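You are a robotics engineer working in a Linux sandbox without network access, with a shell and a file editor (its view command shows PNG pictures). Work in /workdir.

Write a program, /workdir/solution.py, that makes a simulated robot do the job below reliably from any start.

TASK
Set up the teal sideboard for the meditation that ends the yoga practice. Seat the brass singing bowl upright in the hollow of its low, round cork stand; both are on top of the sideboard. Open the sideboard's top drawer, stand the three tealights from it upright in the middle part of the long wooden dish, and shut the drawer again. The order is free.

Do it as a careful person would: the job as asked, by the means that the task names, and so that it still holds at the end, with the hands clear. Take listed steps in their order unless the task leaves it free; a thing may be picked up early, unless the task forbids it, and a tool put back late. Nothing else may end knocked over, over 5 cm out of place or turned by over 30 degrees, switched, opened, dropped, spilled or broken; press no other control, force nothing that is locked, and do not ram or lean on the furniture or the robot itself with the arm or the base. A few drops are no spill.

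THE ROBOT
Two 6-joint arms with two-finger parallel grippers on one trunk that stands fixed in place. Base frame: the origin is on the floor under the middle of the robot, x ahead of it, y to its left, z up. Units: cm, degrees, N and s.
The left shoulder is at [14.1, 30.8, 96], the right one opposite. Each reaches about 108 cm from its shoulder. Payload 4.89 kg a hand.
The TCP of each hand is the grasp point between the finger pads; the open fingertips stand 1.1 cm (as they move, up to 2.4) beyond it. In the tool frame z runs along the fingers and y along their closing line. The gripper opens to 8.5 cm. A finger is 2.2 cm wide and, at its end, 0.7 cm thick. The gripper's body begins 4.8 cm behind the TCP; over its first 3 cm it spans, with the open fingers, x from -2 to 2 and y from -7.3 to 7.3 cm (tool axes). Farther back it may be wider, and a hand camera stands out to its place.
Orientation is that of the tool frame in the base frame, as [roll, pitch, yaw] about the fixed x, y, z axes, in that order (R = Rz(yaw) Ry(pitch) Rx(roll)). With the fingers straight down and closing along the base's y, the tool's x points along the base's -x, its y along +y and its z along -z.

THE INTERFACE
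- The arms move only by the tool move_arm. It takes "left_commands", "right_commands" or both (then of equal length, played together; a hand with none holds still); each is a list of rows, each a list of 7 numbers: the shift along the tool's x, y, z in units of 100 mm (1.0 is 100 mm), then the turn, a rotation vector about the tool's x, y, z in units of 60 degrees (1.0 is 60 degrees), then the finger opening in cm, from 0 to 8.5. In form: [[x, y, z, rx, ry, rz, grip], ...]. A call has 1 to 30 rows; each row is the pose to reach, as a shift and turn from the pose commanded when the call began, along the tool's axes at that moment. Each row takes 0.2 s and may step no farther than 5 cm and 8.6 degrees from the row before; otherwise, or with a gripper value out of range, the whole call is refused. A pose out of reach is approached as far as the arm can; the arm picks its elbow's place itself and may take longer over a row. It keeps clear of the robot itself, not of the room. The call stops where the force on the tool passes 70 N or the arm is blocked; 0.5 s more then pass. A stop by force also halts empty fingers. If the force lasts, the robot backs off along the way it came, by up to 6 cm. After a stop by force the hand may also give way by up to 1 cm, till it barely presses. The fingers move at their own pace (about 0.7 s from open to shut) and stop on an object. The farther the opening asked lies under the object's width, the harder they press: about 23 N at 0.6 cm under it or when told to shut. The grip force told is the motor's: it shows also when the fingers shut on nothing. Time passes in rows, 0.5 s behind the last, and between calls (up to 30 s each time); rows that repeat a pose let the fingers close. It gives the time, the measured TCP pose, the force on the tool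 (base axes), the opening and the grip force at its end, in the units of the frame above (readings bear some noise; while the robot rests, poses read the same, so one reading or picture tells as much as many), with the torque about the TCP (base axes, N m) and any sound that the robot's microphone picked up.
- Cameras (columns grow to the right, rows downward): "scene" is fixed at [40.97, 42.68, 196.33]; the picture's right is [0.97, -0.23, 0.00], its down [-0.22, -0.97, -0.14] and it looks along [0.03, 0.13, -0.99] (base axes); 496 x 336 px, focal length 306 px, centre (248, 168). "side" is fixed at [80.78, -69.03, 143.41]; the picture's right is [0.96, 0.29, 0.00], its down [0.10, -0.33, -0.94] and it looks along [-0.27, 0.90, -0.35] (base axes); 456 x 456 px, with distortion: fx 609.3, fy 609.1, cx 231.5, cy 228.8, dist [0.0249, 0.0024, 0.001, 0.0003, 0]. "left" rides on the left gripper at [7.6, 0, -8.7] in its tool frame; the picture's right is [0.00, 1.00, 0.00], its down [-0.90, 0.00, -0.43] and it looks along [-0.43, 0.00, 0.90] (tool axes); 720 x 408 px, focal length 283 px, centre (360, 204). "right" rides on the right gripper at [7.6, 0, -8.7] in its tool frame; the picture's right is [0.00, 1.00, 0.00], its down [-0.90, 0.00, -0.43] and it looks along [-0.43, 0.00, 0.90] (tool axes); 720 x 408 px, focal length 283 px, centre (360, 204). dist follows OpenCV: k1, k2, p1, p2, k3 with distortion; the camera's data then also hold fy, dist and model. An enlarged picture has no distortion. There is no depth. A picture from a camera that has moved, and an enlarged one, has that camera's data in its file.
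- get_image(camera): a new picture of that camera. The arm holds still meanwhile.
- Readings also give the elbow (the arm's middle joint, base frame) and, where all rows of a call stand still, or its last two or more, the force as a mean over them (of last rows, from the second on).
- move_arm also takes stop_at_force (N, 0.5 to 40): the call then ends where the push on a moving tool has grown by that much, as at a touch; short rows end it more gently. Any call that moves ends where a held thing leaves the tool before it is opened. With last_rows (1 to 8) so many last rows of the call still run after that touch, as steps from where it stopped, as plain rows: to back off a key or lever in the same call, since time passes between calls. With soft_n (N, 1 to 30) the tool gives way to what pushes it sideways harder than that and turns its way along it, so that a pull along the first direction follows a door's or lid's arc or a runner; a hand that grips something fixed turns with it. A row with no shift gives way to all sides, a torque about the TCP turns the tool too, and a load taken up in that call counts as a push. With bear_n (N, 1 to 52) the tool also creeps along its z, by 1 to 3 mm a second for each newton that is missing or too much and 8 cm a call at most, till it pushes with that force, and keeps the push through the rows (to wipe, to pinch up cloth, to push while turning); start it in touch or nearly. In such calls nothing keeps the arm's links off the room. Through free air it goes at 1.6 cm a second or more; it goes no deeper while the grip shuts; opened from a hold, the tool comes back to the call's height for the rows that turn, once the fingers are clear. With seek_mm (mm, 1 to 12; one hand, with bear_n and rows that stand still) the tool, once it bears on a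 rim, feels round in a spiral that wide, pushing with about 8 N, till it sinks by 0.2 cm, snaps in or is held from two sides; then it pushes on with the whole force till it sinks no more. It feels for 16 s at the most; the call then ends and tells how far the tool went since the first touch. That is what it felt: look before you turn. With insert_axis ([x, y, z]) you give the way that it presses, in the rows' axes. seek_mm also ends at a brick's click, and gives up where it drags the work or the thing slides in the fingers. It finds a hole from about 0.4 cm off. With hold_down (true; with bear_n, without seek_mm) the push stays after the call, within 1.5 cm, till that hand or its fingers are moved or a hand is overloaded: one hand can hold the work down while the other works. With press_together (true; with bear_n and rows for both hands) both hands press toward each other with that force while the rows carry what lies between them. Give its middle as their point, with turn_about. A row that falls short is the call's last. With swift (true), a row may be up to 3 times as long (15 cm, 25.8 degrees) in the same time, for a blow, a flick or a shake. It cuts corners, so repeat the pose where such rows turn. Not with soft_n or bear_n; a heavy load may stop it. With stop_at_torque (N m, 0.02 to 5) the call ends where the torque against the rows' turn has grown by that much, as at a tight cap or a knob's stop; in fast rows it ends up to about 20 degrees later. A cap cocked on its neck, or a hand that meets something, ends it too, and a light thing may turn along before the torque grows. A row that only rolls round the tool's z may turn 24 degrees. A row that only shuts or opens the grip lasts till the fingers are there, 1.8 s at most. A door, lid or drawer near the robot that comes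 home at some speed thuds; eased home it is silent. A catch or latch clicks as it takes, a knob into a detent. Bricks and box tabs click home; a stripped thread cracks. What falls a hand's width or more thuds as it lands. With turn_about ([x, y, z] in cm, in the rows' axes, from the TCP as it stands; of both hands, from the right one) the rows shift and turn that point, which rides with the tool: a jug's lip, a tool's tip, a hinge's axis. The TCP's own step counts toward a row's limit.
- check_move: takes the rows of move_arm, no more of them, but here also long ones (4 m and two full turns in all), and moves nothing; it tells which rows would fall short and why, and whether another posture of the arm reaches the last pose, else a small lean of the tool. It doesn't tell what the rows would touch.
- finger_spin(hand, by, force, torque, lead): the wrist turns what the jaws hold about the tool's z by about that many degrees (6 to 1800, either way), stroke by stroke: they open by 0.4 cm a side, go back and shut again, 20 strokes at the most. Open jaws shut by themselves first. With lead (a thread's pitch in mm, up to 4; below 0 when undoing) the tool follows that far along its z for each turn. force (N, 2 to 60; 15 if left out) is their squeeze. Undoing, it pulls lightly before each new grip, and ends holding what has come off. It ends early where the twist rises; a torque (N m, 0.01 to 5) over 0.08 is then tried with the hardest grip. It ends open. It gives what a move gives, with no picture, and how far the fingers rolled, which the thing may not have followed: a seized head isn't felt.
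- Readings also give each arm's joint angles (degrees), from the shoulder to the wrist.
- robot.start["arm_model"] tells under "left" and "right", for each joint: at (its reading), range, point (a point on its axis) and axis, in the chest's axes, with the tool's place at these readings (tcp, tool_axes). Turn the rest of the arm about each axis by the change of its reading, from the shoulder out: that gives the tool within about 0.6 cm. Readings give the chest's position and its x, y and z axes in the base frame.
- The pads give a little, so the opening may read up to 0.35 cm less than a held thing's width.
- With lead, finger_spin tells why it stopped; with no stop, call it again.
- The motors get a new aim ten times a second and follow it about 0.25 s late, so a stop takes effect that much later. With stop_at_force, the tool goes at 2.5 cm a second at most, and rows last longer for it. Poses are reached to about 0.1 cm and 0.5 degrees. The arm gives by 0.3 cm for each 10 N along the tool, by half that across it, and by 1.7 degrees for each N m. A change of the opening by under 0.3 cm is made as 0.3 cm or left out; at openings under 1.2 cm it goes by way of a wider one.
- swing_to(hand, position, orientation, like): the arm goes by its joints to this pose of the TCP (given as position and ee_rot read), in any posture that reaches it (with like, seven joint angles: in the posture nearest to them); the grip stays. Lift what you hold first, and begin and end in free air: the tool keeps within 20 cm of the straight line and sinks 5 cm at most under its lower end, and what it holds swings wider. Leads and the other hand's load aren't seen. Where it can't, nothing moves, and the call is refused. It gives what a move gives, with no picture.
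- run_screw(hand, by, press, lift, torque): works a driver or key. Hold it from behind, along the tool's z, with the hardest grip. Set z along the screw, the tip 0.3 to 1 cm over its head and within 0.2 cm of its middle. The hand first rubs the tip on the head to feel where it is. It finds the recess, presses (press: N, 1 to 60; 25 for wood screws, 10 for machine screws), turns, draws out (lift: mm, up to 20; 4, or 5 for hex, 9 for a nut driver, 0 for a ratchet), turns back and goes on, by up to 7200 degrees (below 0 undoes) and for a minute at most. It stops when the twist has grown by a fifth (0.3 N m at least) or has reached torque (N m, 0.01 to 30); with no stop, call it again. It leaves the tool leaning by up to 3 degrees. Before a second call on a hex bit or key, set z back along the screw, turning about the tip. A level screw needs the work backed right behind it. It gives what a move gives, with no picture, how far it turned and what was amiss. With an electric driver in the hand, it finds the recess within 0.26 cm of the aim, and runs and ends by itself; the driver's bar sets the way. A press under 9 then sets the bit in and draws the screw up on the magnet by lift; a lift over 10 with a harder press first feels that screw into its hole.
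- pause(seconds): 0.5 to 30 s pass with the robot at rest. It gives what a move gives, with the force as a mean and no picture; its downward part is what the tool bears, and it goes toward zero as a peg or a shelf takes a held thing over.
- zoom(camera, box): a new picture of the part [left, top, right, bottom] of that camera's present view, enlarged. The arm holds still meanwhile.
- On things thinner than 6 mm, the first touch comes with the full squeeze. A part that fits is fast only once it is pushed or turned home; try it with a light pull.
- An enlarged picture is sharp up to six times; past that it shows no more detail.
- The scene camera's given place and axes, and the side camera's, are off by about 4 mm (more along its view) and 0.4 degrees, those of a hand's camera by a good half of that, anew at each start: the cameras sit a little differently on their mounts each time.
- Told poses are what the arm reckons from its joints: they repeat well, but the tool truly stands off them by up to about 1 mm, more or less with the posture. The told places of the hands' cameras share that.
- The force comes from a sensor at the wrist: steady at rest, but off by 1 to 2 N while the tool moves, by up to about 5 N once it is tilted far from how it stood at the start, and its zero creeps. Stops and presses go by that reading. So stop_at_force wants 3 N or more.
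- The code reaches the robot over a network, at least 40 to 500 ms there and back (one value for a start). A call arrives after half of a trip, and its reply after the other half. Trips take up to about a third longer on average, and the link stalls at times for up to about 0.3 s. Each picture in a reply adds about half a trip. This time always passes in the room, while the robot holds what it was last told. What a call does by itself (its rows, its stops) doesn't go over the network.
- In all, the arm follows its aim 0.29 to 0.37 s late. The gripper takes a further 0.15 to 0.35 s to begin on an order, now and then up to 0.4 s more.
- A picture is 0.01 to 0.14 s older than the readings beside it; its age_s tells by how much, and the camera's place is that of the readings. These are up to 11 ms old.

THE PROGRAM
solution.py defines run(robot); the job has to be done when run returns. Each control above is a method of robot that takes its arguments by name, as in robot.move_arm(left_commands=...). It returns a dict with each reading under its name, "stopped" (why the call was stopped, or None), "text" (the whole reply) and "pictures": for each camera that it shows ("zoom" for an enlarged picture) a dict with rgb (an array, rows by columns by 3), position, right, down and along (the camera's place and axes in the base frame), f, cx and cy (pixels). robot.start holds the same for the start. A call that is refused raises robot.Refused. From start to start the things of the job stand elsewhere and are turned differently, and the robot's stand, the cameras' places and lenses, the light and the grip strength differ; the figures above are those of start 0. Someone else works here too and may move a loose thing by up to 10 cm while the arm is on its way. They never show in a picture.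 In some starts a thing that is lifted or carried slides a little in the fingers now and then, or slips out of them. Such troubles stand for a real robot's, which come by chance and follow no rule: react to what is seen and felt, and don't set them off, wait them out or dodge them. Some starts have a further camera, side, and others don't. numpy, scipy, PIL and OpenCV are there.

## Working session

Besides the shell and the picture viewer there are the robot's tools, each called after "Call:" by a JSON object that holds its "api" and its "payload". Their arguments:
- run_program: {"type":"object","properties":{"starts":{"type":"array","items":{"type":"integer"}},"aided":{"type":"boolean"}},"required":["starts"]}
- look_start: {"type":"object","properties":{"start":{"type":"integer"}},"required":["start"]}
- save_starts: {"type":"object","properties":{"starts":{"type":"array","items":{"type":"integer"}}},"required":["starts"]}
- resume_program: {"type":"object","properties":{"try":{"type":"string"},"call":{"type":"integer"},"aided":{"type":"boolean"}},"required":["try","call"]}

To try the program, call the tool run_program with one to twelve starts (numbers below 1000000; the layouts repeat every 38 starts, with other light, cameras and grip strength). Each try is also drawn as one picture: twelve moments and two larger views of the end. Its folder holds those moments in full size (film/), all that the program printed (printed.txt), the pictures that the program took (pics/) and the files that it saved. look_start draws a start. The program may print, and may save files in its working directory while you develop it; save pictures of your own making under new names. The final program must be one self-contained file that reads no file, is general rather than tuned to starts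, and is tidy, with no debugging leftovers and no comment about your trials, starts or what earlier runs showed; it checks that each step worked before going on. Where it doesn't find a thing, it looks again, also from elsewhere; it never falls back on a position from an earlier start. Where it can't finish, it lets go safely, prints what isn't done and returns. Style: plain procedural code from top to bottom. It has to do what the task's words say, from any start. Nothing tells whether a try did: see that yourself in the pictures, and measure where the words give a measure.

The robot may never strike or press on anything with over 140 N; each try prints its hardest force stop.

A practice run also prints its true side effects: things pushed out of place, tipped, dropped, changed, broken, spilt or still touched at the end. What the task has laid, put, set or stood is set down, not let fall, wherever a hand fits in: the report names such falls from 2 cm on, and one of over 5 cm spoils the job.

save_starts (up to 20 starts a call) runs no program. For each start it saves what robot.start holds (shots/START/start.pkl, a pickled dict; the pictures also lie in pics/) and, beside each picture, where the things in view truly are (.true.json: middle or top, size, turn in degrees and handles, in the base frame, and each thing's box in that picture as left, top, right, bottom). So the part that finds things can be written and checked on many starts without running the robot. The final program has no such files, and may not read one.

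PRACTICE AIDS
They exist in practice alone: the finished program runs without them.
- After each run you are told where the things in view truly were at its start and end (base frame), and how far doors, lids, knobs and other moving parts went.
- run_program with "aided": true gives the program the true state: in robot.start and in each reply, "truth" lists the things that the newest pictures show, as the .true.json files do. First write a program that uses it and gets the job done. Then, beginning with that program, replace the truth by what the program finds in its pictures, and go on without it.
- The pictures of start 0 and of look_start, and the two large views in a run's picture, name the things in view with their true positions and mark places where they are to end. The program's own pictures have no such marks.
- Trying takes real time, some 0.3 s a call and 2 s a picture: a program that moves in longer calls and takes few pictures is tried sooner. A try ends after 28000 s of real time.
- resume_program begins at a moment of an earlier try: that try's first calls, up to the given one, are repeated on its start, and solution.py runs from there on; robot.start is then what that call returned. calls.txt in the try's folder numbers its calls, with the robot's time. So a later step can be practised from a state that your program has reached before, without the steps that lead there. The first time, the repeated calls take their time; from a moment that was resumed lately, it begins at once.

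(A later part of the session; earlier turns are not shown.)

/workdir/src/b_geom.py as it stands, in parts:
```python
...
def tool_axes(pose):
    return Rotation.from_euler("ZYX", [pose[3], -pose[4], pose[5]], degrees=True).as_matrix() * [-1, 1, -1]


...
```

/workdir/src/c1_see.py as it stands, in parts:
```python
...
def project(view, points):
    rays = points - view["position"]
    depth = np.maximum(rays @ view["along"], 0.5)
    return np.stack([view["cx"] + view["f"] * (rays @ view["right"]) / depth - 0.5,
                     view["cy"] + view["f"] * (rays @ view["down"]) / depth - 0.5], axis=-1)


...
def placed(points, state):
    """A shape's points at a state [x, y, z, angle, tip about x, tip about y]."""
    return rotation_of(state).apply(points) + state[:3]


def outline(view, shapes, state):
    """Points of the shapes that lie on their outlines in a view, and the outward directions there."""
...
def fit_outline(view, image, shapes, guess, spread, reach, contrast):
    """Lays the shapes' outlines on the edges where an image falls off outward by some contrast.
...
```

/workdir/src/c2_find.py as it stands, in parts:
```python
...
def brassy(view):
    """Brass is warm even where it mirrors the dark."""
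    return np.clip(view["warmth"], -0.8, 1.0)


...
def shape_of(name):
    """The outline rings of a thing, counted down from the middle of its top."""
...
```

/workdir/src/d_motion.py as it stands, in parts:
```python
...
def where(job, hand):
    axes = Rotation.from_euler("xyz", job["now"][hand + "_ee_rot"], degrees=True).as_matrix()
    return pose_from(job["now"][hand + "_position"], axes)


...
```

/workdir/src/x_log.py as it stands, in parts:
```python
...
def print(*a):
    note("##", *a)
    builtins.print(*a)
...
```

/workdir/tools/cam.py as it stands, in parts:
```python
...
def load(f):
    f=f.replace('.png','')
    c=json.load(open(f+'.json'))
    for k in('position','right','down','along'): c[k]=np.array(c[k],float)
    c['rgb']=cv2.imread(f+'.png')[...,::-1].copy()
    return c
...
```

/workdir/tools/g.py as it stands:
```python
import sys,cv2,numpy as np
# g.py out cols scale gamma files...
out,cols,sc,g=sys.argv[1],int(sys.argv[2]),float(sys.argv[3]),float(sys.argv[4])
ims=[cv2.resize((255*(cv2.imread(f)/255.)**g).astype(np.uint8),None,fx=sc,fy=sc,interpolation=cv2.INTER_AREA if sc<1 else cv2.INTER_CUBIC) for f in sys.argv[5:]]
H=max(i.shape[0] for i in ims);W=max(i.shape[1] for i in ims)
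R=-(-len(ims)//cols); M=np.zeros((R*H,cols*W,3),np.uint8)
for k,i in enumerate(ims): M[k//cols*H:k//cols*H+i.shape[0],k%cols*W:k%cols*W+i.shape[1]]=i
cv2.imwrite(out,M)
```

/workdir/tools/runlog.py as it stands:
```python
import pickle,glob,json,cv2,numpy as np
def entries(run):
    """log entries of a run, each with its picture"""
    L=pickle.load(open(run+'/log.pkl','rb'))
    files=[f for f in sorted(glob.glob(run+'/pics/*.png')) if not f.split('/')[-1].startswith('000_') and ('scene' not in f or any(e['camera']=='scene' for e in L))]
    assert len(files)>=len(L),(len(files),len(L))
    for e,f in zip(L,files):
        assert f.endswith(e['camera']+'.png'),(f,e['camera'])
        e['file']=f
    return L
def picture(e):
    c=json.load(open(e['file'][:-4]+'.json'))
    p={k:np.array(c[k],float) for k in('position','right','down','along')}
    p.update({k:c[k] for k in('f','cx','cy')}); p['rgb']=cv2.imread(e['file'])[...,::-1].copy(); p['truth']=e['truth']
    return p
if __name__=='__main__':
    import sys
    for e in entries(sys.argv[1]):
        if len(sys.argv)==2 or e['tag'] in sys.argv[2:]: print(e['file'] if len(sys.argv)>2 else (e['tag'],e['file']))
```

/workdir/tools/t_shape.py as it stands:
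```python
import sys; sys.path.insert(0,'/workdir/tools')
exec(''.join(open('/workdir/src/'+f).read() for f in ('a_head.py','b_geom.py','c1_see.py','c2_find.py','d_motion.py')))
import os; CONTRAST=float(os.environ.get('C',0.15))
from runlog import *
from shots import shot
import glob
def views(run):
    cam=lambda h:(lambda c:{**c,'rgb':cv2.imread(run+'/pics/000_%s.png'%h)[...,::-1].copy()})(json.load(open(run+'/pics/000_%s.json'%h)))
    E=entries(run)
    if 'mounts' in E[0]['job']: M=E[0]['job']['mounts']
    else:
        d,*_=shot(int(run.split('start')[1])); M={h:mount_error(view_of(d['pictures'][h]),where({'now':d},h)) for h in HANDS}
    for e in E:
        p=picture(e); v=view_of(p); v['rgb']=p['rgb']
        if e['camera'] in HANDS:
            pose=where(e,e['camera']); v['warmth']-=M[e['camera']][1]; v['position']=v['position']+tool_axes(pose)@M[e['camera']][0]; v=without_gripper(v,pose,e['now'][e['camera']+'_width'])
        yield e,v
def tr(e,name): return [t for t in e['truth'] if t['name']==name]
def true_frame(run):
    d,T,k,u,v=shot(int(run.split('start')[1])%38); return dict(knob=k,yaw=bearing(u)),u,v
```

```bash
cd /workdir; n=$(grep -n "look overview/seat_bowl" runs/024_start0/trace.txt | head -1 | cut -d: -f1); sed -n "$n,+62p" runs/024_start0/trace.txt | cut -c1-170; echo; n=$(grep -n "## Setback" runs/024_start3/trace.txt | head -1 | cut -d: -f1); sed -n "$((n-10)),+22p" runs/024_start3/trace.txt | cut -c1-260;  n=$(grep -n "## Setback" runs/024_start3/trace.txt | tail -1 | cut -d: -f1); sed -n "$((n-16)),+22p" runs/024_start3/trace.txt | cut -c1-200
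```

```text
133 look overview/seat_bowl
   F dish [61.71, 55.68, 95.55, -45.64, 0.0, 0.0] ERR [-0.19, -0.22, -0.64]
   F bowl [44.4, 81.07, 99.54, 45.0, 0.28, -2.09] ERR ([-0.1, -0.23], 94.7, 0)
134 t 357.4 l 5 [42.44, 49.6, 129.98, 45.0, 18.3, 0.1] uv (-4.08, 20.02) F [-0.5, 1.0, 0.9] w 8.51 {} 
135 t 361.5 l 16 [40.64, 51.51, 117.04, 117.7, -11.1, 0.4] uv (-4.01, 22.64) F [0.5, 0.2, 0.5] w 8.51 {} 
136 t 365.6 l 16 [38.73, 53.46, 104.14, -171.7, -39.6, -0.5] uv (-3.98, 25.37) F [-2.0, 1.4, 1.2] w 8.51 {} 
137 t 368.6 l 11 [59.9, 74.78, 103.92, -170.0, -39.9, 0.3] uv (26.06, 25.49) F [-2.5, 1.2, 1.1] w 8.51 {} 
138 look confirm/ready_stand
   F stand [67.74, 75.67, 92.5, 45.0, 0.0, 0.0] ERR [0.04, -0.13]
139 t 371.1 l 5 [66.37, 74.86, 103.98, -169.9, -40.2, 0.0] uv (30.7, 20.97) F [-2.6, 1.8, 0.9] w 0.0 {} 
140 t 375.4 l 17 [66.28, 74.85, 96.02, -170.0, -39.8, -0.2] uv (30.63, 21.03) F [-2.2, 1.6, 1.2] w 0.0 {'stop_at_force': 4} 
141 t 378.2 l 12 [66.3, 74.86, 95.1, -170.0, -39.8, -0.2] uv (30.65, 21.02) F [-2.1, 1.4, 2.3] w 0.0 {'stop_at_force': 3.5} stopped in row 11 (left hand): the force on th
142 t 379.9 l 4 [66.29, 74.85, 95.08, -170.1, -39.9, -0.3] uv (30.63, 21.02) F [-1.8, 1.8, 5.5] w 0.0 {} 
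143 t 383.4 l 13 [63.08, 71.7, 95.06, -170.1, -40.0, -0.4] uv (26.14, 21.06) F [-0.7, 3.0, 4.3] w 0.0 {'stop_at_force': 12} 
144 t 385.4 l 6 [63.05, 71.65, 97.91, -170.1, -39.8, -0.2] uv (26.08, 21.05) F [-2.3, 1.6, 0.6] w 0.0 {} 
145 t 387.5 l 6 [63.05, 71.64, 103.95, -170.0, -39.7, -0.2] uv (26.07, 21.04) F [-2.6, 1.9, 0.8] w 0.0 {} 
146 t 389.3 l 5 [56.67, 71.1, 103.98, -169.9, -30.2, 0.1] uv (21.18, 25.17) F [-1.3, 1.3, 0.7] w 8.48 {} 
147 look confirm/ready_stand
   F stand [64.35, 72.79, 92.5, 44.98, 0.0, 0.0] ERR [-0.15, 0.09]
148 t 392.0 l 6 [50.1, 76.8, 107.29, -170.0, -30.0, -0.1] uv (20.56, 33.84) F [-2.0, 1.1, 0.5] w 3.55 {} 
149 look confirm/take_bowl
   F bowl [44.48, 81.28, 99.0, 45.0, -0.04, 0.37] ERR ([-0.02, -0.02], 94.7, 0)
150 t 394.1 l 4 [50.18, 77.05, 107.33, -170.0, -30.0, -0.1] uv (20.79, 33.96) F [-1.7, 0.8, 0.2] w 3.55 {} 
151 t 397.7 l 14 [50.23, 77.04, 102.26, -170.5, -29.9, -0.1] uv (20.82, 33.92) F [-2.1, 1.5, 1.1] w 3.55 {'stop_at_force': 4} 
152 look confirm/take_bowl
   F bowl [44.45, 81.35, 98.57, 45.0, 2.07, -0.43] ERR ([-0.05, 0.05], 94.7, 0)
153 t 399.8 l 4 [50.23, 77.03, 102.28, -170.0, -29.9, -0.1] uv (20.81, 33.91) F [-1.5, 1.0, 0.9] w 3.55 {} 
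154 t 402.0 l 14 [50.15, 77.14, 100.55, -169.9, -30.0, -0.1] uv (20.84, 34.05) F [-2.9, 1.3, 1.8] w 3.55 {'stop_at_force': 4} stopped in row 7 (left hand): the force on t
## Setback: the hand met something on its way to the bowl.
155 t 403.9 l 5 [50.16, 77.21, 102.51, -170.0, -29.9, -0.1] uv (20.89, 34.09) F [-1.8, 1.6, 0.7] w 3.55 {} 
156 t 405.6 l 4 [50.17, 77.18, 104.0, -170.0, -29.9, -0.1] uv (20.88, 34.06) F [-2.0, 1.2, 0.4] w 3.55 {} 
157 t 408.5 l 10 [32.67, 59.53, 103.98, -169.7, -30.0, 0.3] uv (-3.98, 33.95) F [-1.9, 1.5, 0.5] w 3.55 {} 
158 t 412.6 l 16 [37.52, 54.57, 117.02, 117.6, -6.2, 0.1] uv (-4.05, 27.01) F [0.3, 0.7, 0.0] w 8.51 {} 
159 t 416.7 l 16 [42.47, 49.64, 129.98, 45.0, 18.3, 0.2] uv (-4.04, 20.02) F [-1.0, 1.1, 0.5] w 8.51 {} 
160 t 418.6 l 5 [45.4, 52.47, 129.99, 45.1, 17.8, -0.1] uv (0.04, 19.95) F [-0.9, 0.7, 0.3] w 8.51 {} 
161 look overview/seat_bowl
   F dish [61.72, 55.64, 95.55, -45.38, 0.0, 0.0] ERR [-0.16, -0.24, -0.38]
   F bowl [44.45, 81.07, 99.4, 45.0, 1.31, -2.43] ERR ([-0.05, -0.23], 94.7, 0)
162 t 420.9 l 5 [42.45, 49.64, 129.99, 45.1, 17.9, -0.1] uv (-4.05, 20.04) F [-0.7, 1.1, 0.8] w 8.51 {} 
163 t 425.0 l 16 [40.6, 51.56, 117.05, 117.3, -5.9, 0.1] uv (-4.0, 22.7) F [0.2, 0.2, 1.3] w 8.51 {} 
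164 t 429.1 l 16 [38.61, 53.55, 103.95, -169.8, -29.9, 0.3] uv (-4.0, 25.52) F [-2.2, 1.2, 0.8] w 8.51 {} 
165 t 431.9 l 10 [56.51, 71.45, 104.04, -170.0, -30.1, 0.2] uv (21.31, 25.53) F [-2.2, 1.4, 0.7] w 8.51 {} 
166 look confirm/ready_stand
   F stand [64.39, 72.7, 92.5, 44.98, 0.0, 0.0] ERR [-0.11, 0.0]
167 t 434.8 l 6 [50.07, 76.8, 107.26, -170.1, -30.2, 0.0] uv (20.54, 33.86) F [-2.0, 1.0, 1.1] w 3.55 {} 
168 look confirm/take_bowl
   F bowl [44.48, 81.31, 99.07, 45.0, -0.94, 0.37] ERR ([-0.02, 0.01], 94.7, 0)
169 t 436.8 l 4 [50.23, 77.0, 107.27, -170.2, -29.7, -0.3] uv (20.79, 33.89) F [-2.2, 0.8, 0.9] w 3.52 {} 
170 t 440.5 l 14 [50.22, 77.08, 102.3, -170.1, -30.2, -0.1] uv (20.84, 33.96) F [-2.2, 1.4, 1.1] w 3.52 {'stop_at_force': 4} 
171 look confirm/take_bowl
   F bowl [44.44, 81.3, 98.64, 45.0, 1.5, -0.46] ERR ([-0.06, 0.0], 94.7, 0)
172 t 442.6 l 4 [50.12, 77.13, 102.31, -170.1, -30.2, -0.1] uv (20.81, 34.06) F [-2.1, 1.5, 1.3] w 3.52 {} 
173 t 444.9 l 14 [50.1, 77.11, 100.55, -169.9, -30.2, -0.3] uv (20.78, 34.06) F [-2.9, 1.4, 1.5] w 3.55 {'stop_at_force': 4} stopped in row 8 (left hand): the force on th
## Setback: the hand met something on its way to the bowl.
174 t 446.7 l 5 [50.17, 77.07, 102.48, -169.6, -29.9, 0.3] uv (20.8, 33.98) F [-2.1, 1.4, 0.4] w 3.55 {} 
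175 t 448.4 l 4 [50.17, 77.04, 103.99, -169.6, -29.9, 0.2] uv (20.78, 33.96) F [-2.0, 1.2, 0.4] w 3.55 {} 
176 t 451.2 l 10 [32.65, 59.58, 103.96, -169.6, -30.0, 0.2] uv (-3.96, 34.0) F [-1.9, 1.7, 0.9] w 3.55 {} 
177 t 455.3 l 16 [37.54, 54.56, 116.97, 117.8, -6.0, 0.2] uv (-4.05, 26.99) F [0.0, 0.4, -0.1] w 8.51 {} 
178 t 459.3 l 16 [42.57, 49.62, 129.97, 44.9, 18.0, 0.1] uv (-3.98, 19.94) F [-1.2, 1.4, 0.4] w 8.51 {} 
179 t 461.0 l 4 [45.33, 52.44, 130.06, 45.0, 18.0, -0.0] uv (-0.03, 19.98) F [-1.1, 0.7, 0.7] w 8.51 {} 
180 look overview/seat_bowl
   F dish [61.7, 55.7, 95.55, -45.5, 0.0, 0.0] ERR [-0.21, -0.21, -0.5]
   F bowl [44.46, 81.03, 99.48, 45.0, 1.02, -1.94] ERR ([-0.04, -0.27], 94.7, 0)

112 t 266.0 r 21 [48.86, -66.99, 124.91, 0.0, 0.1, 0.3] uv (-15.6, -57.08) F [0.3, -0.3, -0.8] w 4.75 {} 
113 t 271.5 l 24 [34.91, -9.95, 104.06, -0.0, 37.8, -0.0] uv (-29.45, -0.01) F [-1.9, -1.2, 1.3] w 6.05 {} 
114 t 274.3 l 11 [35.03, -9.91, 86.24, 0.2, 38.3, -0.1] uv (-29.33, 0.03) F [-2.2, -1.2, 1.4] w 6.05 {} 
115 t 275.8 l 4 [37.34, -9.93, 83.21, 0.1, 38.3, 0.0] uv (-27.02, 0.01) F [-1.9, -1.2, 1.2] w 6.05 {} 
116 t 278.9 l 12 [39.9, -9.92, 79.99, -0.0, 37.6, 0.2] uv (-24.46, 0.01) F [-2.3, -1.6, 1.6] w 6.05 {'stop_at_force': 6} 
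117 t 280.9 l 2 [39.85, -9.93, 79.98, -0.0, 37.5, 0.2] uv (-24.51, 0.0) F [-4.2, -2.0, -0.4] w 0.0 {} 
118 t 282.8 l 2 [39.87, -9.93, 80.01, -0.0, 37.5, 0.2] uv (-24.49, 0.0) F [-1.9, -1.5, 0.5] w 5.96 {} 
119 t 284.8 l 7 [34.99, -9.93, 86.34, 0.1, 37.5, 0.1] uv (-29.37, 0.01) F [-1.7, -1.2, 1.1] w 5.96 {} 
120 look slide_drawer/shut_drawer
   F knob [43.03, -9.93, 80.0] ERR [0.13, 0.07, 0.0]
## Setback: the drawer stands 21.3 cm open.
121 t 286.8 l 5 [35.0, -9.92, 88.3, -0.0, 37.5, 0.1] uv (-29.36, 0.02) F [-2.2, -1.1, 0.7] w 5.96 {} 
122 t 289.4 l 10 [34.99, -9.94, 104.0, -0.0, 37.5, 0.1] uv (-29.37, 0.0) F [-1.9, -1.3, 0.6] w 5.96 {} 
123 t 290.9 l 4 [37.6, -9.95, 103.99, 0.1, 38.1, 0.0] uv (-26.76, -0.01) F [-2.5, -1.1, 1.4] w 5.96 {} 
124 t 293.7 l 11 [37.58, -9.92, 86.32, 0.2, 38.2, -0.1] uv (-26.78, 0.02) F [-1.5, -1.3, 1.5] w 5.96 {} 
125 t 295.4 l 5 [40.12, -9.94, 83.17, 0.2, 38.1, -0.1] uv (-24.24, -0.01) F [-2.4, -1.3, 1.2] w 5.96 {} 
126 t 298.3 l 11 [42.48, -9.9, 80.03, -0.0, 37.5, 0.2] uv (-21.88, 0.03) F [-2.1, -1.9, 0.9] w 5.96 {'stop_at_force': 6} 
127 t 300.5 l 2 [42.48, -10.0, 80.06, -0.0, 37.7, -0.0] uv (-21.88, -0.07) F [-5.0, -3.4, 3.2] w 3.67 {} 
128 t 309.1 l 20 [62.11, -9.99, 80.0, -0.2, 37.5, 0.1] uv (-2.25, -0.1) F [-5.5, -3.8, 1.8] w 3.67 {'stop_at_force': 20, 'soft_n': 4} 
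129 t 312.1 l 16 [63.89, -10.0, 79.96, -0.2, 37.6, 0.1] uv (-0.47, -0.11) F [-2.9, -3.2, 1.6] w 3.67 {'stop_at_force': 8} stopped in row 12 (left hand): the force on the tool changed by as much as was asked; the commanded pose now lies on the row's line, as fa
130 t 313.6 l 2 [63.94, -9.85, 79.98, -0.2, 37.6, 0.1] uv (-0.42, 0.04) F [-1.9, -1.4, 1.8] w 6.01 {} 
131 t 315.8 l 8 [58.98, -9.89, 86.35, -0.2, 37.6, 0.1] uv (-5.38, 0.01) F [-1.8, -1.5, 0.7] w 6.01 {} 
132 look slide_drawer/shut_drawer
141 t 338.7 l 17 [92.72, 9.58, 96.17, 145.0, -29.9, -0.5] uv (28.4, 19.41) F [-1.4, -0.4, 1.5] w 0.0 {'stop_at_force': 4} 
142 t 341.4 l 12 [92.7, 9.59, 95.21, 145.0, -29.9, -0.5] uv (28.38, 19.42) F [-0.4, -0.2, 2.1] w 0.0 {'stop_at_force': 3.5} stopped in row 11 (left hand): the force on the tool changed by as much as w
143 t 342.9 l 4 [92.69, 9.59, 95.2, 145.0, -30.0, -0.6] uv (28.37, 19.42) F [-0.6, -0.5, 4.6] w 0.0 {} 
144 t 344.7 l 6 [90.91, 9.62, 95.19, 145.0, -30.1, -0.7] uv (26.59, 19.46) F [1.1, 0.4, 4.9] w 0.0 {'stop_at_force': 12} 
145 t 346.6 l 6 [90.9, 9.62, 97.97, 145.0, -29.9, -0.5] uv (26.58, 19.46) F [-0.7, -0.4, 0.6] w 0.0 {} 
146 t 348.5 l 6 [90.89, 9.61, 104.02, 145.0, -29.9, -0.5] uv (26.57, 19.45) F [-0.9, -0.5, 0.6] w 0.0 {} 
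147 t 350.1 l 5 [85.47, 14.1, 104.01, 145.1, -30.1, 0.3] uv (21.16, 23.95) F [-0.4, -0.3, 1.0] w 8.51 {} 
148 look confirm/ready_stand
   F stand [92.24, 9.52, 92.5, 0.0, 0.0, 0.0] ERR [-0.16, 0.12]
149 t 352.2 l 6 [88.18, 24.4, 107.37, 145.1, -30.1, 0.3] uv (23.89, 34.24) F [-1.0, -0.9, 0.8] w 3.48 {} 
150 look confirm/take_bowl
   F bowl [92.32, 30.23, 98.96, 0.0, -1.94, 2.9] ERR ([-0.08, 0.13], 94.7, 0)
151 t 353.8 l 4 [87.91, 24.4, 107.35, 145.2, -29.9, -0.6] uv (23.62, 34.24) F [-1.1, -0.5, 0.9] w 3.48 {} 
152 t 357.2 l 14 [87.89, 24.42, 102.29, 145.1, -30.1, 0.2] uv (23.6, 34.26) F [-1.0, -0.5, 1.3] w 3.48 {'stop_at_force': 4} 
153 look confirm/take_bowl
   F bowl [86.02, 24.04, 98.63, 0.11, 0.01, 0.59] ERR ([-0.08, 0.04], 94.7, 0)
## Setback: the bowl is not where it was.
154 t 359.2 l 5 [87.89, 24.41, 104.25, 145.1, -30.1, 0.2] uv (23.6, 34.25) F [-1.3, 0.0, 0.7] w 3.48 {} 
155 t 361.9 l 10 [60.27, 24.44, 104.35, 145.1, -30.2, 0.2] uv (-4.02, 34.33) F [-0.9, 0.0, 0.9] w 3.48 {} 
156 t 365.8 l 16 [60.34, 17.23, 117.11, 72.6, -6.3, 0.5] uv (-3.97, 27.12) F [0.7, -0.1, -0.9] w 8.51 {} 
157 t 369.6 l 16 [60.25, 10.05, 129.99, 0.2, 18.1, 0.2] uv (-4.07, 19.94) F [-0.7, -0.8, -0.4] w 8.51 {} 
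158 t 371.3 l 5 [64.32, 10.14, 130.0, -0.3, 18.2, 0.1] uv (-0.0, 20.03) F [-1.1, -0.7, 0.4] w 8.51 {} 
159 look overview/seat_bowl
```

```bash
cd /workdir; n=$(grep -n "look loose_lights" runs/024_start3/trace.txt | head -1 | cut -d: -f1);  grep -A1 "look loose_lights" runs/024_start3/trace.txt | cut -c1-250; grep -B2 -A3 "'stop_at_force': 12} $" runs/024_start3/trace.txt | head -20 | cut -c1-150; echo;  grep -A1 "look loose_lights" runs/024_start0/trace.txt | cut -c1-250; grep -B4 -A3 "'stop_at_force': 12} $" runs/024_start0/trace.txt | head -20 | cut -c1-150; for s in 1 2 3; do grep -A22 "look seat_bowl" runs/024_start$s/trace.txt | cut -c1-150; echo; done
```

```text
20 look loose_lights/stand_one_light
   F lights [[52.39, -4.15, 76.05], [51.72, -19.18, 76.05], [46.9, -10.64, 76.05]] ERR [[-0.11, 0.05], [-0.18, 0.02], [-0.1, 0.06]] true [([52.5, -4.2, 75.3], 0), ([47.0, -10.7, 75.3], 0), ([51.9, -19.2, 75.3], 0)]
--
43 look loose_lights/stand_one_light
   F lights [[51.71, -19.22, 76.05], [46.89, -10.67, 76.05]] ERR [[-0.19, -0.02], [-0.11, 0.03]] true [([47.0, -10.7, 75.3], 0), ([51.9, -19.2, 75.3], 0)]
--
54 look loose_lights/stand_one_light
   F lights [[53.24, -16.35, 76.05], [46.97, -10.66, 76.05]] ERR [[-0.16, 0.05], [-0.13, 0.04]] true [([47.1, -10.7, 75.3], 0), ([53.4, -16.4, 75.3], 0)]
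--
77 look loose_lights/stand_one_light
   F lights [[46.97, -10.63, 76.05]] ERR [[-0.13, 0.07]] true [([47.1, -10.7, 75.3], 0)]
--
88 look loose_lights/stand_one_light
   F lights [[49.08, -10.3, 76.05]] ERR [[-0.02, 0.1]] true [([49.1, -10.4, 75.3], 0)]
48 t 124.5 r 12 [51.92, -18.82, 78.75, -119.9, 25.1, -0.1] uv (-12.45, -8.91) F [0.0, -0.8, 0.5] w 0.0 {'stop_at_force': 3.5} stopped in row 9 (right 
49 t 125.9 r 4 [51.93, -18.83, 78.75, -119.9, 25.2, 0.0] uv (-12.44, -8.92) F [-1.1, -1.8, 6.2] w 0.0 {} 
50 t 128.8 r 11 [53.52, -15.52, 78.77, -119.9, 24.9, -0.1] uv (-10.85, -5.61) F [-1.7, -4.1, 6.6] w 0.0 {'stop_at_force': 12} 
51 t 130.6 r 6 [53.57, -15.52, 81.63, -119.9, 24.7, -0.1] uv (-10.8, -5.61) F [-0.2, -0.7, -0.8] w 0.0 {} 
52 t 133.5 r 11 [53.56, -15.45, 99.96, -119.9, 24.7, -0.1] uv (-10.81, -5.54) F [0.5, -1.6, -0.5] w 0.0 {} 
53 t 139.0 r 24 [52.42, -9.87, 99.97, 0.1, -25.2, -0.3] uv (-11.94, 0.04) F [0.8, -2.6, -0.5] w 8.51 {} 
--
142 t 341.4 l 12 [92.7, 9.59, 95.21, 145.0, -29.9, -0.5] uv (28.38, 19.42) F [-0.4, -0.2, 2.1] w 0.0 {'stop_at_force': 3.5} stopped in row 11 (left ha
143 t 342.9 l 4 [92.69, 9.59, 95.2, 145.0, -30.0, -0.6] uv (28.37, 19.42) F [-0.6, -0.5, 4.6] w 0.0 {} 
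144 t 344.7 l 6 [90.91, 9.62, 95.19, 145.0, -30.1, -0.7] uv (26.59, 19.46) F [1.1, 0.4, 4.9] w 0.0 {'stop_at_force': 12} 
145 t 346.6 l 6 [90.9, 9.62, 97.97, 145.0, -29.9, -0.5] uv (26.58, 19.46) F [-0.7, -0.4, 0.6] w 0.0 {} 
146 t 348.5 l 6 [90.89, 9.61, 104.02, 145.0, -29.9, -0.5] uv (26.57, 19.45) F [-0.9, -0.5, 0.6] w 0.0 {} 
147 t 350.1 l 5 [85.47, 14.1, 104.01, 145.1, -30.1, 0.3] uv (21.16, 23.95) F [-0.4, -0.3, 1.0] w 8.51 {} 
--
   F bowl [86.07, 23.99, 98.56, 0.11, 1.05, -0.67] ERR ([-0.03, -0.01], 94.7, 0)
177 t 414.2 l 2 [86.46, 16.66, 97.41, -174.7, -29.7, 0.6] uv (22.15, 26.5) F [-0.9, -0.5, 0.7] w 0.84 {} 
178 t 416.2 l 6 [86.41, 16.6, 100.71, -174.9, -29.4, 0.1] uv (22.1, 26.44) F [-1.4, -1.3, -6.3] w 0.84 {'stop_at_force': 12} 
179 t 418.4 l 6 [89.93, 17.96, 100.88, -174.9, -30.2, -0.0] uv (25.62, 27.8) F [-1.6, -1.5, -4.8] w 0.84 {'stop_at_force': 12} 
180 look seat_bowl/attempt
   F stand [92.38, 9.19, 92.5, 0.0, 0.0, 0.0] ERR [-0.02, -0.21]

25 look loose_lights/stand_one_light
   F lights [[43.93, 36.07, 76.05], [54.54, 19.12, 76.05], [48.72, 26.08, 76.05]] ERR [[0.13, -0.03], [0.04, -0.08], [0.12, 0.08]] true [([43.8, 36.1, 75.3], 0), ([48.6, 26.0, 75.3], 0), ([54.5, 19.2, 75.3], 0)]
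--
50 look loose_lights/stand_one_light
   F lights [[43.75, 36.16, 76.05], [54.54, 19.04, 76.05]] ERR [[-0.05, 0.06], [0.04, -0.16]] true [([43.8, 36.1, 75.3], 0), ([54.5, 19.2, 75.3], 0)]
--
61 look loose_lights/stand_one_light
   F lights [[44.63, 35.95, 76.05], [54.58, 19.11, 76.05]] ERR [[-0.07, 0.15], [0.08, -0.09]] true [([44.7, 35.8, 75.3], 0), ([54.5, 19.2, 75.3], 0)]
--
83 look loose_lights/stand_one_light
   F lights [[54.43, 19.37, 76.05]] ERR [[-0.07, 0.17]] true [([54.5, 19.2, 75.3], 0)]
--
94 look loose_lights/stand_one_light
   F lights [[54.77, 24.56, 76.05]] ERR [[0.07, -0.14]] true [([54.7, 24.7, 75.3], 0)]
86 t 228.2 l 4 [54.11, 20.01, 89.76, 54.9, -25.1, -25.5] uv (-16.75, -9.16) F [0.7, 0.5, 0.1] w 0.0 {} 
87 t 233.4 l 22 [54.11, 20.06, 79.81, 55.2, -24.8, -24.7] uv (-16.71, -9.13) F [0.5, 0.6, 0.1] w 0.0 {'stop_at_force': 4} 
88 t 236.4 l 13 [54.1, 20.09, 78.74, 55.2, -24.8, -24.8] uv (-16.7, -9.1) F [0.9, 0.4, 0.8] w 0.0 {'stop_at_force': 3.5} stopped in row 11 (left hand)
89 t 238.0 l 4 [54.1, 20.09, 78.73, 55.1, -24.8, -24.9] uv (-16.7, -9.1) F [-0.1, 0.4, 5.7] w 0.0 {} 
90 t 242.1 l 16 [54.31, 25.67, 78.74, 55.1, -24.9, -25.0] uv (-12.6, -5.3) F [-0.1, -2.1, 5.9] w 0.0 {'stop_at_force': 12} 
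91 t 244.2 l 6 [54.22, 25.68, 81.51, 55.2, -24.8, -24.7] uv (-12.66, -5.23) F [0.6, 0.4, -0.5] w 0.0 {} 
92 t 247.3 l 11 [54.26, 25.74, 100.04, 55.2, -24.8, -24.7] uv (-12.59, -5.22) F [1.0, 0.1, -0.4] w 0.0 {} 
93 t 249.5 l 7 [51.07, 29.9, 100.02, 44.9, -24.9, -0.1] uv (-11.91, -0.02) F [2.2, -0.5, -0.2] w 8.51 {} 
--
139 t 371.1 l 5 [66.37, 74.86, 103.98, -169.9, -40.2, 0.0] uv (30.7, 20.97) F [-2.6, 1.8, 0.9] w 0.0 {} 
140 t 375.4 l 17 [66.28, 74.85, 96.02, -170.0, -39.8, -0.2] uv (30.63, 21.03) F [-2.2, 1.6, 1.2] w 0.0 {'stop_at_force': 4} 
141 t 378.2 l 12 [66.3, 74.86, 95.1, -170.0, -39.8, -0.2] uv (30.65, 21.02) F [-2.1, 1.4, 2.3] w 0.0 {'stop_at_force': 3.5} stopped in row 11 (left ha
142 t 379.9 l 4 [66.29, 74.85, 95.08, -170.1, -39.9, -0.3] uv (30.63, 21.02) F [-1.8, 1.8, 5.5] w 0.0 {} 
143 t 383.4 l 13 [63.08, 71.7, 95.06, -170.1, -40.0, -0.4] uv (26.14, 21.06) F [-0.7, 3.0, 4.3] w 0.0 {'stop_at_force': 12} 
144 t 385.4 l 6 [63.05, 71.65, 97.91, -170.1, -39.8, -0.2] uv (26.08, 21.05) F [-2.3, 1.6, 0.6] w 0.0 {} 
145 t 387.5 l 6 [63.05, 71.64, 103.95, -170.0, -39.7, -0.2] uv (26.07, 21.04) F [-2.6, 1.9, 0.8] w 0.0 {} 
146 t 389.3 l 5 [56.67, 71.1, 103.98, -169.9, -30.2, 0.1] uv (21.18, 25.17) F [-1.3, 1.3, 0.7] w 8.48 {} 
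138 look seat_bowl/attempt
   F stand [86.87, 7.77, 92.5, 0.0, 0.0, 0.0] ERR [-0.03, -0.43]
139 t 367.2 l 21 [80.95, 2.13, 100.83, 138.7, -27.9, -2.4] uv (22.03, 17.16) F [1.4, -1.2, -4.6] w 0.68 {'stop_at_force': 12} 
140 t 369.6 l 7 [82.46, 2.27, 100.33, 139.0, -28.2, -3.0] uv (23.54, 17.3) F [1.0, -1.4, -5.6] w 0.68 {'stop_at_force': 5} 
141 t 373.9 l 20 [82.49, 2.21, 98.26, 138.9, -28.1, -3.2] uv (23.57, 17.24) F [1.1, -0.4, -3.0] w 0.68 {'stop_at_force': 3.5} stopped in row 18 (left 
142 t 375.6 l 4 [82.46, 2.21, 98.21, 138.7, -28.2, -3.5] uv (23.54, 17.24) F [1.3, -1.4, 1.2] w 0.68 {} 
143 t 377.4 l 4 [82.47, 2.23, 98.15, 138.6, -28.4, -3.8] uv (23.55, 17.26) F [0.8, -1.0, 5.9] w 0.68 {} 
144 t 380.1 l 2 [82.48, 2.22, 98.15, 138.4, -28.0, -4.1] uv (23.56, 17.25) F [1.8, -1.5, 0.3] w 3.55 {} 
145 t 382.1 l 5 [82.5, 2.29, 99.71, 139.0, -28.4, -2.8] uv (23.58, 17.32) F [1.7, -1.4, 0.3] w 3.55 {} 
146 t 384.0 l 5 [82.49, 2.27, 103.99, 139.1, -28.4, -2.8] uv (23.57, 17.3) F [1.1, -1.1, 0.0] w 3.55 {} 
147 t 385.9 l 5 [82.49, 2.29, 107.39, 139.0, -28.5, -2.8] uv (23.57, 17.32) F [1.3, -2.0, 0.7] w 3.55 {} 
148 look confirm/seat_bowl
   F bowl [86.92, 8.01, 99.82, 0.0, -0.04, 2.77] ERR ([0.02, -0.19], 95.6, 1)
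149 t 389.3 l 10 [54.89, 2.32, 107.35, 139.1, -28.5, -2.8] uv (-4.03, 17.37) F [2.2, -0.5, 0.6] w 3.55 {} 
150 t 393.2 l 15 [54.98, 3.5, 118.7, 69.3, -5.1, -1.4] uv (-3.94, 18.55) F [0.3, -0.7, 0.1] w 8.51 {} 
151 t 397.1 l 15 [54.94, 4.98, 130.06, 0.3, 17.7, -0.0] uv (-3.98, 20.03) F [0.5, -0.6, 0.0] w 8.51 {} 
152 t 398.9 l 4 [58.93, 4.93, 129.96, -0.3, 18.1, 0.3] uv (0.01, 19.98) F [0.3, -0.7, -0.3] w 8.51 {} 
153 look overview/inspect
   F bowl [87.2, 8.01, 99.4, 0.0, 0.49, 2.4] ERR ([0.3, -0.19], 95.6, 1)
154 look look_into_dish/inspect
   F dish [72.87, -4.44, 95.55, -90.5, 0.0, 0.0] ERR [-0.05, -0.33, -0.5]
   F lights [[72.93, -4.81, 92.95], [72.79, -10.64, 92.95], [72.91, 1.39, 92.95]] ERR [[-0.27, -0.01], [-0.31, 0.06], [-0.19, -0.01]] true [([73.1, -1
155 t 401.9 l 5 [54.93, 4.93, 130.02, -0.3, 18.2, 0.3] uv (-3.99, 19.98) F [0.5, -0.8, 0.1] w 8.51 {} 

140 look seat_bowl/attempt
   F stand [91.91, 12.06, 92.5, 0.0, 0.0, 0.0] ERR [0.11, -0.04]
141 t 345.2 l 22 [85.86, 6.26, 101.79, 140.9, -26.4, 0.7] uv (22.02, 16.19) F [1.4, 0.0, -5.8] w 0.84 {'stop_at_force': 12} 
142 t 347.3 l 7 [87.35, 6.26, 101.07, 140.3, -25.6, 0.7] uv (23.51, 16.19) F [1.4, -0.6, -5.4] w 0.84 {'stop_at_force': 5} 
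143 t 352.3 l 20 [87.43, 6.26, 98.44, 140.3, -25.6, 0.5] uv (23.59, 16.19) F [1.6, -0.5, -4.4] w 0.84 {'stop_at_force': 3.5} stopped in row 20 (left h
144 t 353.9 l 4 [87.36, 6.21, 98.38, 140.1, -25.7, 0.2] uv (23.52, 16.14) F [2.4, -1.7, -1.3] w 0.84 {} 
145 t 355.5 l 4 [87.36, 6.18, 98.24, 139.9, -25.7, -0.4] uv (23.52, 16.11) F [1.9, -0.8, 3.0] w 0.84 {} 
146 t 358.1 l 2 [87.37, 6.16, 98.25, 139.8, -25.4, -0.7] uv (23.53, 16.09) F [1.9, -0.6, 0.8] w 3.48 {} 
147 t 359.9 l 5 [87.41, 6.19, 99.92, 140.4, -25.5, 0.6] uv (23.57, 16.12) F [2.1, -0.2, -0.1] w 3.48 {} 
148 t 361.7 l 5 [87.4, 6.26, 104.02, 140.4, -25.5, 0.6] uv (23.56, 16.19) F [2.0, -0.6, 0.3] w 3.48 {} 
149 t 363.5 l 5 [87.42, 6.26, 108.13, 140.4, -25.5, 0.6] uv (23.58, 16.19) F [1.7, -1.0, 0.5] w 3.48 {} 
150 look confirm/seat_bowl
   F bowl [91.76, 12.12, 99.55, 0.0, 1.22, 0.67] ERR ([0.16, -0.08], 95.7, 4)
151 t 366.6 l 10 [59.81, 6.37, 108.09, 140.4, -25.6, 0.5] uv (-4.03, 16.31) F [2.6, -0.9, 0.5] w 3.48 {} 
152 t 370.3 l 15 [61.89, 8.13, 118.99, 70.2, -3.8, 0.2] uv (-1.95, 18.07) F [0.1, -0.4, 0.7] w 8.53 {} 
153 t 374.1 l 15 [63.83, 10.01, 130.04, 0.1, 17.9, 0.1] uv (-0.01, 19.95) F [1.7, -1.4, 0.4] w 8.53 {} 
154 look overview/inspect
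   F bowl [92.35, 12.11, 98.78, 0.0, 0.46, 4.37] ERR ([0.75, -0.09], 95.7, 4)
155 look look_into_dish/inspect
   F dish [77.75, 0.67, 95.55, -89.79, 0.0, 0.0] ERR [-0.17, -0.45, 0.21]
   F lights [[77.89, 0.6, 92.95], [77.8, 6.52, 92.95], [77.77, -5.38, 92.95]] ERR [[-0.31, 0.0], [-0.3, 0.12], [-0.33, 0.12]] true [([78.1, 6.4, 92.1]
156 t 379.3 l 18 [49.26, 67.07, 125.0, -0.3, 0.1, -0.1] uv (-14.55, 77.02) F [0.6, -0.5, 0.6] w 8.53 {} 

180 look seat_bowl/attempt
   F stand [92.38, 9.19, 92.5, 0.0, 0.0, 0.0] ERR [-0.02, -0.21]
181 t 425.8 l 21 [91.32, 2.11, 101.28, -178.0, -26.7, 1.2] uv (26.98, 11.95) F [-1.6, -1.1, -5.2] w 0.84 {'stop_at_force': 12} 
182 t 427.8 l 7 [92.78, 2.13, 100.7, -178.0, -26.7, 1.1] uv (28.44, 11.96) F [-1.4, -1.5, -5.5] w 0.84 {'stop_at_force': 5} 
183 t 432.3 l 20 [92.82, 2.09, 98.45, -178.0, -26.7, 0.9] uv (28.48, 11.92) F [-1.9, -1.2, -4.1] w 0.84 {'stop_at_force': 3.5} stopped in row 19 (left
184 t 433.8 l 4 [92.76, 2.07, 98.39, -178.2, -26.7, 0.7] uv (28.42, 11.9) F [-2.0, -2.4, 0.5] w 0.84 {} 
185 t 435.2 l 4 [92.73, 2.08, 98.3, -178.4, -26.8, 0.3] uv (28.39, 11.91) F [-1.5, -2.4, 3.7] w 0.84 {} 
186 t 437.5 l 2 [92.76, 2.08, 98.32, -178.4, -26.9, 0.1] uv (28.42, 11.91) F [-1.5, -1.3, 0.6] w 3.48 {} 
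187 t 439.2 l 5 [92.71, 2.2, 99.95, -177.8, -26.9, 1.4] uv (28.37, 12.03) F [-1.3, -1.7, 0.1] w 3.48 {} 
188 t 440.8 l 5 [92.71, 2.2, 103.98, -177.8, -26.9, 1.4] uv (28.37, 12.03) F [-1.1, -1.3, 0.2] w 3.48 {} 
189 t 442.5 l 5 [92.72, 2.16, 107.71, -177.8, -26.9, 1.4] uv (28.38, 11.99) F [-1.0, -1.5, 0.7] w 3.48 {} 
190 look confirm/seat_bowl
   F bowl [92.34, 9.38, 99.61, 0.0, 0.49, 2.16] ERR ([0.04, -0.02], 95.7, 2)
191 t 445.7 l 12 [60.37, 2.21, 107.77, -177.8, -27.0, 1.4] uv (-3.97, 12.1) F [-1.0, -1.1, 0.2] w 3.48 {} 
192 t 450.1 l 18 [60.42, 6.21, 118.9, -88.9, -4.4, 0.4] uv (-3.91, 16.1) F [0.4, -1.1, -0.9] w 8.51 {} 
193 t 454.4 l 18 [60.34, 10.1, 130.07, -0.1, 18.1, 0.2] uv (-3.98, 19.99) F [-0.2, -1.4, 0.6] w 8.51 {} 
194 t 455.8 l 4 [64.27, 10.07, 129.98, -0.0, 18.2, -0.1] uv (-0.05, 19.96) F [-1.4, -1.3, 0.6] w 8.51 {} 
195 look overview/inspect
   F bowl [90.55, 9.87, 100.44, 0.0, -3.16, -7.84] ERR ([-1.75, 0.47], 95.7, 2)
196 look look_into_dish/inspect
   F dish [78.4, 0.75, 95.55, -90.02, 0.0, 0.0] ERR [-0.25, 0.2, -0.02]
   F lights [[78.48, 1.11, 92.95], [78.48, 6.92, 92.95], [78.44, -5.23, 92.95]] ERR [[0.28, 0.21], [0.28, 0.22], [0.24, 0.17]] true [([78.2, 6.7, 92.1
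197 t 460.6 l 18 [48.89, 66.95, 125.03, -0.0, -0.3, -0.1] uv (-15.32, 76.86) F [0.5, -0.3, -0.5] w 8.51 {} 
```

```bash
cd /workdir; grep -A26 "^77 look" runs/024_start3/trace.txt | cut -c1-150; cat > tools/t_held.py <<'E'
import sys; sys.path.insert(0,'/workdir/tools')
exec(open('/workdir/tools/t_shape.py').read().split('\nif __name')[0].split('def true_frame')[0])
k=0
for run in sys.argv[1:]:
    last=None
    for e,v in views(run):
        h=e['camera']; pose=where(e,h)
        if e['tag'].startswith('take_bowl'): to_rim=e['job']['bowl'][:3]-pose[:3]; t0=tr(e,'singing bowl')[0]; yaw0=t0['yaw']; err=np.round(e['job']['bowl'][:3]-t0['centre']-[0,0,4],2)
        if e['job'].get('held')=='bowl' and tr(e,'singing bowl'):
            t=tr(e,'singing bowl')[0]; z=tool_axes(pose)[:,2]
            print(run,'err at grasp',err,'true tilt',t['tilt'],'dyaw',t['yaw']-yaw0,'expected',np.round(z*(t['yaw']-yaw0)/z[2],1)[[2,0,1]],'true shift',np.round(t['centre']-(pose[:3]+to_rim-[0,0,4]),2))
            for spread in ([0.1,0.1,0.3,6,3,3],[0.1,0.1,0.3,6,1.5,1.5],[0.1,0.1,0.1,6,3,3],[0.2,0.2,0.4,6,1,1]):
                shape=shape_of('bowl')+to_rim
                s,shown,share=fit_outline(v,brassy(v),[shape],[*pose[:3],0,0,0],spread,25,0.12)
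                c=placed(np.array([[0,0,-4.0]])+to_rim,s)[0]
                print('   ',np.round(s-[*pose[:3],0,0,0],2),round(shown,2),round(share,2),'centre err',np.round(c-t['centre'],2),'tilt',np.hypot(*s[4:]).round(1))
            im=v['rgb'][...,::-1].copy()
            for p in project(v,placed(outline(v,[shape],s)[0],s)): cv2.circle(im,tuple(int(round(a)) for a in p),1,(0,255,0),-1)
            cv2.imwrite('/tmp/h%d.png'%k,im); k+=1
E
python3 tools/t_held.py runs/021_start7 runs/021_start0 runs/024_start[123]
```

```text
77 look loose_lights/stand_one_light
   F lights [[46.97, -10.63, 76.05]] ERR [[-0.13, 0.07]] true [([47.1, -10.7, 75.3], 0)]
78 t 188.2 r 8 [47.76, -10.77, 99.97, -30.0, -35.2, -0.2] uv (-16.6, -0.85) F [1.4, -3.0, -0.8] w 0.0 {} 
79 t 190.4 r 8 [47.84, -10.82, 89.61, -29.9, -34.8, -0.1] uv (-16.52, -0.9) F [1.5, -3.2, 0.0] w 0.0 {} 
80 t 191.9 r 4 [47.75, -10.88, 89.64, -29.7, -35.1, 0.3] uv (-16.61, -0.96) F [1.2, -2.8, 0.1] w 0.0 {} 
81 t 196.8 r 21 [47.8, -10.82, 79.6, -30.4, -34.8, -0.1] uv (-16.56, -0.9) F [1.3, -3.0, 0.3] w 0.0 {'stop_at_force': 4} 
82 t 199.2 r 12 [47.83, -10.81, 78.75, -30.4, -34.8, -0.1] uv (-16.53, -0.89) F [1.1, -3.8, -0.3] w 0.0 {'stop_at_force': 3.5} stopped in row 9 (right
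83 t 200.7 r 4 [47.82, -10.81, 78.74, -30.4, -34.9, -0.1] uv (-16.54, -0.89) F [0.1, -4.3, 5.6] w 0.0 {} 
84 t 203.0 r 13 [49.93, -10.47, 78.73, -30.3, -35.1, -0.1] uv (-14.43, -0.56) F [2.2, -3.5, 3.1] w 0.0 {'stop_at_force': 12} stopped in row 9 (right h
85 t 204.8 r 6 [49.91, -10.5, 81.5, -30.4, -35.1, -0.2] uv (-14.45, -0.59) F [0.8, -3.3, -1.4] w 0.0 {} 
86 t 207.7 r 11 [49.85, -10.46, 100.02, -30.4, -35.1, -0.2] uv (-14.51, -0.55) F [1.0, -3.6, -1.7] w 0.0 {} 
87 t 210.2 r 9 [52.37, -9.84, 100.02, 0.4, -24.8, -0.1] uv (-11.99, 0.07) F [1.1, -2.1, -1.4] w 8.51 {} 
88 look loose_lights/stand_one_light
   F lights [[49.08, -10.3, 76.05]] ERR [[-0.02, 0.1]] true [([49.1, -10.4, 75.3], 0)]
89 t 215.0 r 18 [50.87, -10.07, 100.01, 90.1, -7.1, -0.1] uv (-13.49, -0.16) F [0.0, -0.1, -0.2] w 4.99 {} 
90 t 219.2 r 18 [49.34, -10.36, 100.04, 180.0, 10.0, 0.2] uv (-15.02, -0.45) F [0.4, -1.0, -1.0] w 4.99 {} 
91 t 221.7 r 9 [49.31, -10.27, 87.02, 180.0, 10.1, 0.2] uv (-15.05, -0.36) F [0.3, -0.9, -0.2] w 4.99 {} 
92 t 225.0 r 12 [49.34, -10.25, 80.62, 180.0, 10.0, 0.2] uv (-15.02, -0.34) F [0.5, -1.2, 0.0] w 4.99 {'stop_at_force': 5} 
93 look light_near/take_light
   F lights [[49.15, -10.41, 76.05]] ERR [[0.05, -0.01]] true [([49.1, -10.4, 75.3], 0)]
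94 t 226.2 r 2 [49.46, -10.45, 79.49, -179.5, 10.3, -0.2] uv (-14.9, -0.54) F [0.7, -0.7, 0.2] w 4.99 {'stop_at_force': 5} 
95 t 229.2 r 11 [49.47, -10.43, 77.2, -179.9, 9.8, -0.5] uv (-14.89, -0.52) F [0.4, -0.4, 0.1] w 4.99 {'stop_at_force': 4} 
96 look light_near/take_light
   F lights [[49.15, -10.39, 76.05]] ERR [[0.05, 0.01]] true [([49.1, -10.4, 75.3], 0)]
97 t 231.4 r 2 [49.47, -10.43, 77.21, 180.0, 9.5, -0.0] uv (-14.89, -0.52) F [0.1, -0.5, 0.2] w 3.81 {} 
98 t 234.6 r 13 [49.45, -10.49, 99.95, 180.0, 9.6, -0.0] uv (-14.91, -0.58) F [0.9, -1.0, -1.4] w 3.81 {} 
99 t 238.5 r 16 [52.98, -10.18, 100.01, 89.8, 10.0, 0.0] uv (-11.38, -0.27) F [0.0, -0.8, -0.8] w 3.81 {} 
runs/021_start7 err at grasp [ 0.07  0.01 -0.2 ] true tilt 4 dyaw 5.0 expected [ 5.  -2.4  1.7] true shift [-0.62  0.29 -0.33]
    [-0.07 -0.01 -0.12  5.83 -3.72 -1.18] 0.36 1.0 centre err [-0.   -0.06 -0.11] tilt 3.9
    [-0.02 -0.04 -0.02  6.37 -3.25 -0.45] 0.36 1.0 centre err [-0.06 -0.03 -0.01] tilt 3.3
    [-0.07 -0.01 -0.01  5.98 -3.95 -0.88] 0.36 1.0 centre err [-0.04 -0.07 -0.05] tilt 4.0
    [ 0.14  0.01 -0.47  5.92 -1.86 -0.78] 0.4 0.98 centre err [ 0.18  0.06 -0.3 ] tilt 2.0
runs/021_start0 err at grasp [ 0.06  0.04 -0.23] true tilt 3 dyaw 5.0 expected [ 5.  -2.8 -0.5] true shift [-0.66 -0.2  -0.2 ]
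    [ 0.01 -0.02  0.01  6.46 -1.6  -1.62] 0.39 0.92 centre err [-0.04 -0.07 -0.04] tilt 2.3
    [ 0.   -0.01 -0.07  6.18 -1.37 -1.49] 0.39 0.92 centre err [-0.03 -0.03 -0.08] tilt 2.0
    [ 0.02 -0.02  0.01  6.51 -1.64 -1.67] 0.37 0.97 centre err [-0.04 -0.07 -0.04] tilt 2.3
    [ 0.05  0.01 -0.13  6.45 -1.11 -1.24] 0.38 1.0 centre err [-0.02 -0.01 -0.11] tilt 1.7
runs/024_start1 err at grasp [ 0.04 -0.17 -0.24] true tilt 3 dyaw 3.0 expected [ 3.  -1.4  1. ] true shift [-0.42  0.27 -0.11]
    [-0.06 -0.11  0.07  4.42 -2.7  -0.36] 0.35 1.0 centre err [-0.09 -0.19 -0.08] tilt 2.7
    [-0.06 -0.13  0.12  4.69 -2.57 -0.16] 0.35 1.0 centre err [-0.12 -0.19 -0.03] tilt 2.6
    [-0.07 -0.11  0.01  4.38 -2.74 -0.7 ] 0.35 1.0 centre err [-0.07 -0.2  -0.12] tilt 2.8
    [ 0.01 -0.18  0.09  5.3  -2.32 -0.14] 0.35 1.0 centre err [-0.12 -0.18 -0.03] tilt 2.3
runs/024_start2 err at grasp [ 0.06  0.14 -0.19] true tilt 1 dyaw 5.0 expected [ 5.  -2.4  1.6] true shift [-0.43  0.28  0.06]
    [-0.02  0.06 -0.07  5.54 -1.38 -1.17] 0.33 0.94 centre err [-0.12  0.11 -0.21] tilt 1.8
    [ 0.04  0.15 -0.49  4.48 -1.09 -2.38] 0.39 0.92 centre err [ 0.11  0.14 -0.51] tilt 2.6
    [-0.    0.05 -0.    5.82 -1.52 -0.92] 0.33 0.94 centre err [-0.14  0.1  -0.17] tilt 1.8
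    [ 0.15  0.16 -0.49  4.85  0.01 -1.38] 0.39 0.92 centre err [ 0.13  0.23 -0.46] tilt 1.4
runs/024_start3 err at grasp [-0.09 -0.01 -0.03] true tilt 1 dyaw 4.0 expected [ 4.  -2.3 -0.2] true shift [-0.29  0.01  0.06]
    [-0.    0.03 -0.19  3.69  1.16 -2.79] 0.38 0.95 centre err [-0.05  0.03 -0.15] tilt 3.0
    [-0.01  0.06 -0.25  3.47  1.25 -2.75] 0.36 0.94 centre err [-0.03  0.06 -0.19] tilt 3.0
    [-0.02  0.01 -0.03  3.82  0.59 -2.44] 0.36 0.94 centre err [-0.1  -0.01 -0.05] tilt 2.5
    [-0.12  0.03  0.02  2.95  0.57 -1.28] 0.38 0.92 centre err [-0.14  0.01  0.02] tilt 1.4
```

```bash
cd /workdir; python3 - <<'E'
import pickle
L=pickle.load(open('runs/024_start3/log.pkl','rb'))
for e in L:
    print(e['call'],e['tag'],[(t['centre'][0],t.get('slid'),t.get('handles')) for t in e['truth'] if t['name'].startswith('top drawer')],[t['centre'][:2] for t in e['truth'] if t['name']=='tealight' and t['centre'][2]<80]) if 16<=e['call']<=121 and 'dish' not in e['tag'] else 0
E
python3 tools/g.py /tmp/a.png 2 1 0.7 $(python3 tools/runlog.py runs/024_start3 loose_lights/stand_one_light | tail -2) $(python3 tools/runlog.py runs/024_start3 light_near/take_light | tail -2)
```

```text
16 slide_drawer/open_drawer [(54.1, None, [[40.2, -10.0, 80.0]])] []
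20 loose_lights/stand_one_light [(54.1, None, [[40.2, -10.0, 80.0]])] [[52.5, -4.2], [47.0, -10.7], [51.9, -19.2]]
24 light_near/take_light [(54.1, None, [[40.2, -10.0, 80.0]])] [[52.5, -4.2], [47.0, -10.7]]
27 light_near/take_light [(54.1, None, [[40.2, -10.0, 80.0]])] [[52.5, -4.2], [47.0, -10.7]]
43 loose_lights/stand_one_light [(54.1, None, [[40.2, -10.0, 80.0]])] [[47.0, -10.7], [51.9, -19.2]]
54 loose_lights/stand_one_light [(54.2, None, [[40.3, -10.0, 80.0]])] [[47.1, -10.7], [53.4, -16.4]]
58 light_near/take_light [(54.2, None, [[40.3, -10.0, 80.0]])] [[47.1, -10.7], [53.4, -16.4]]
61 light_near/take_light [(54.2, None, [[40.3, -10.0, 80.0]])] [[47.1, -10.7], [53.4, -16.4]]
77 loose_lights/stand_one_light [(54.2, None, [[40.3, -10.0, 80.0]])] [[47.1, -10.7]]
88 loose_lights/stand_one_light [(56.1, None, [[42.2, -10.0, 80.0]])] [[49.1, -10.4]]
93 light_near/take_light [(56.1, None, [[42.2, -10.0, 80.0]])] [[49.1, -10.4]]
96 light_near/take_light [(56.1, None, [[42.2, -10.0, 80.0]])] [[49.1, -10.4]]
120 slide_drawer/shut_drawer [(56.8, None, [[42.9, -10.0, 80.0]])] []
```

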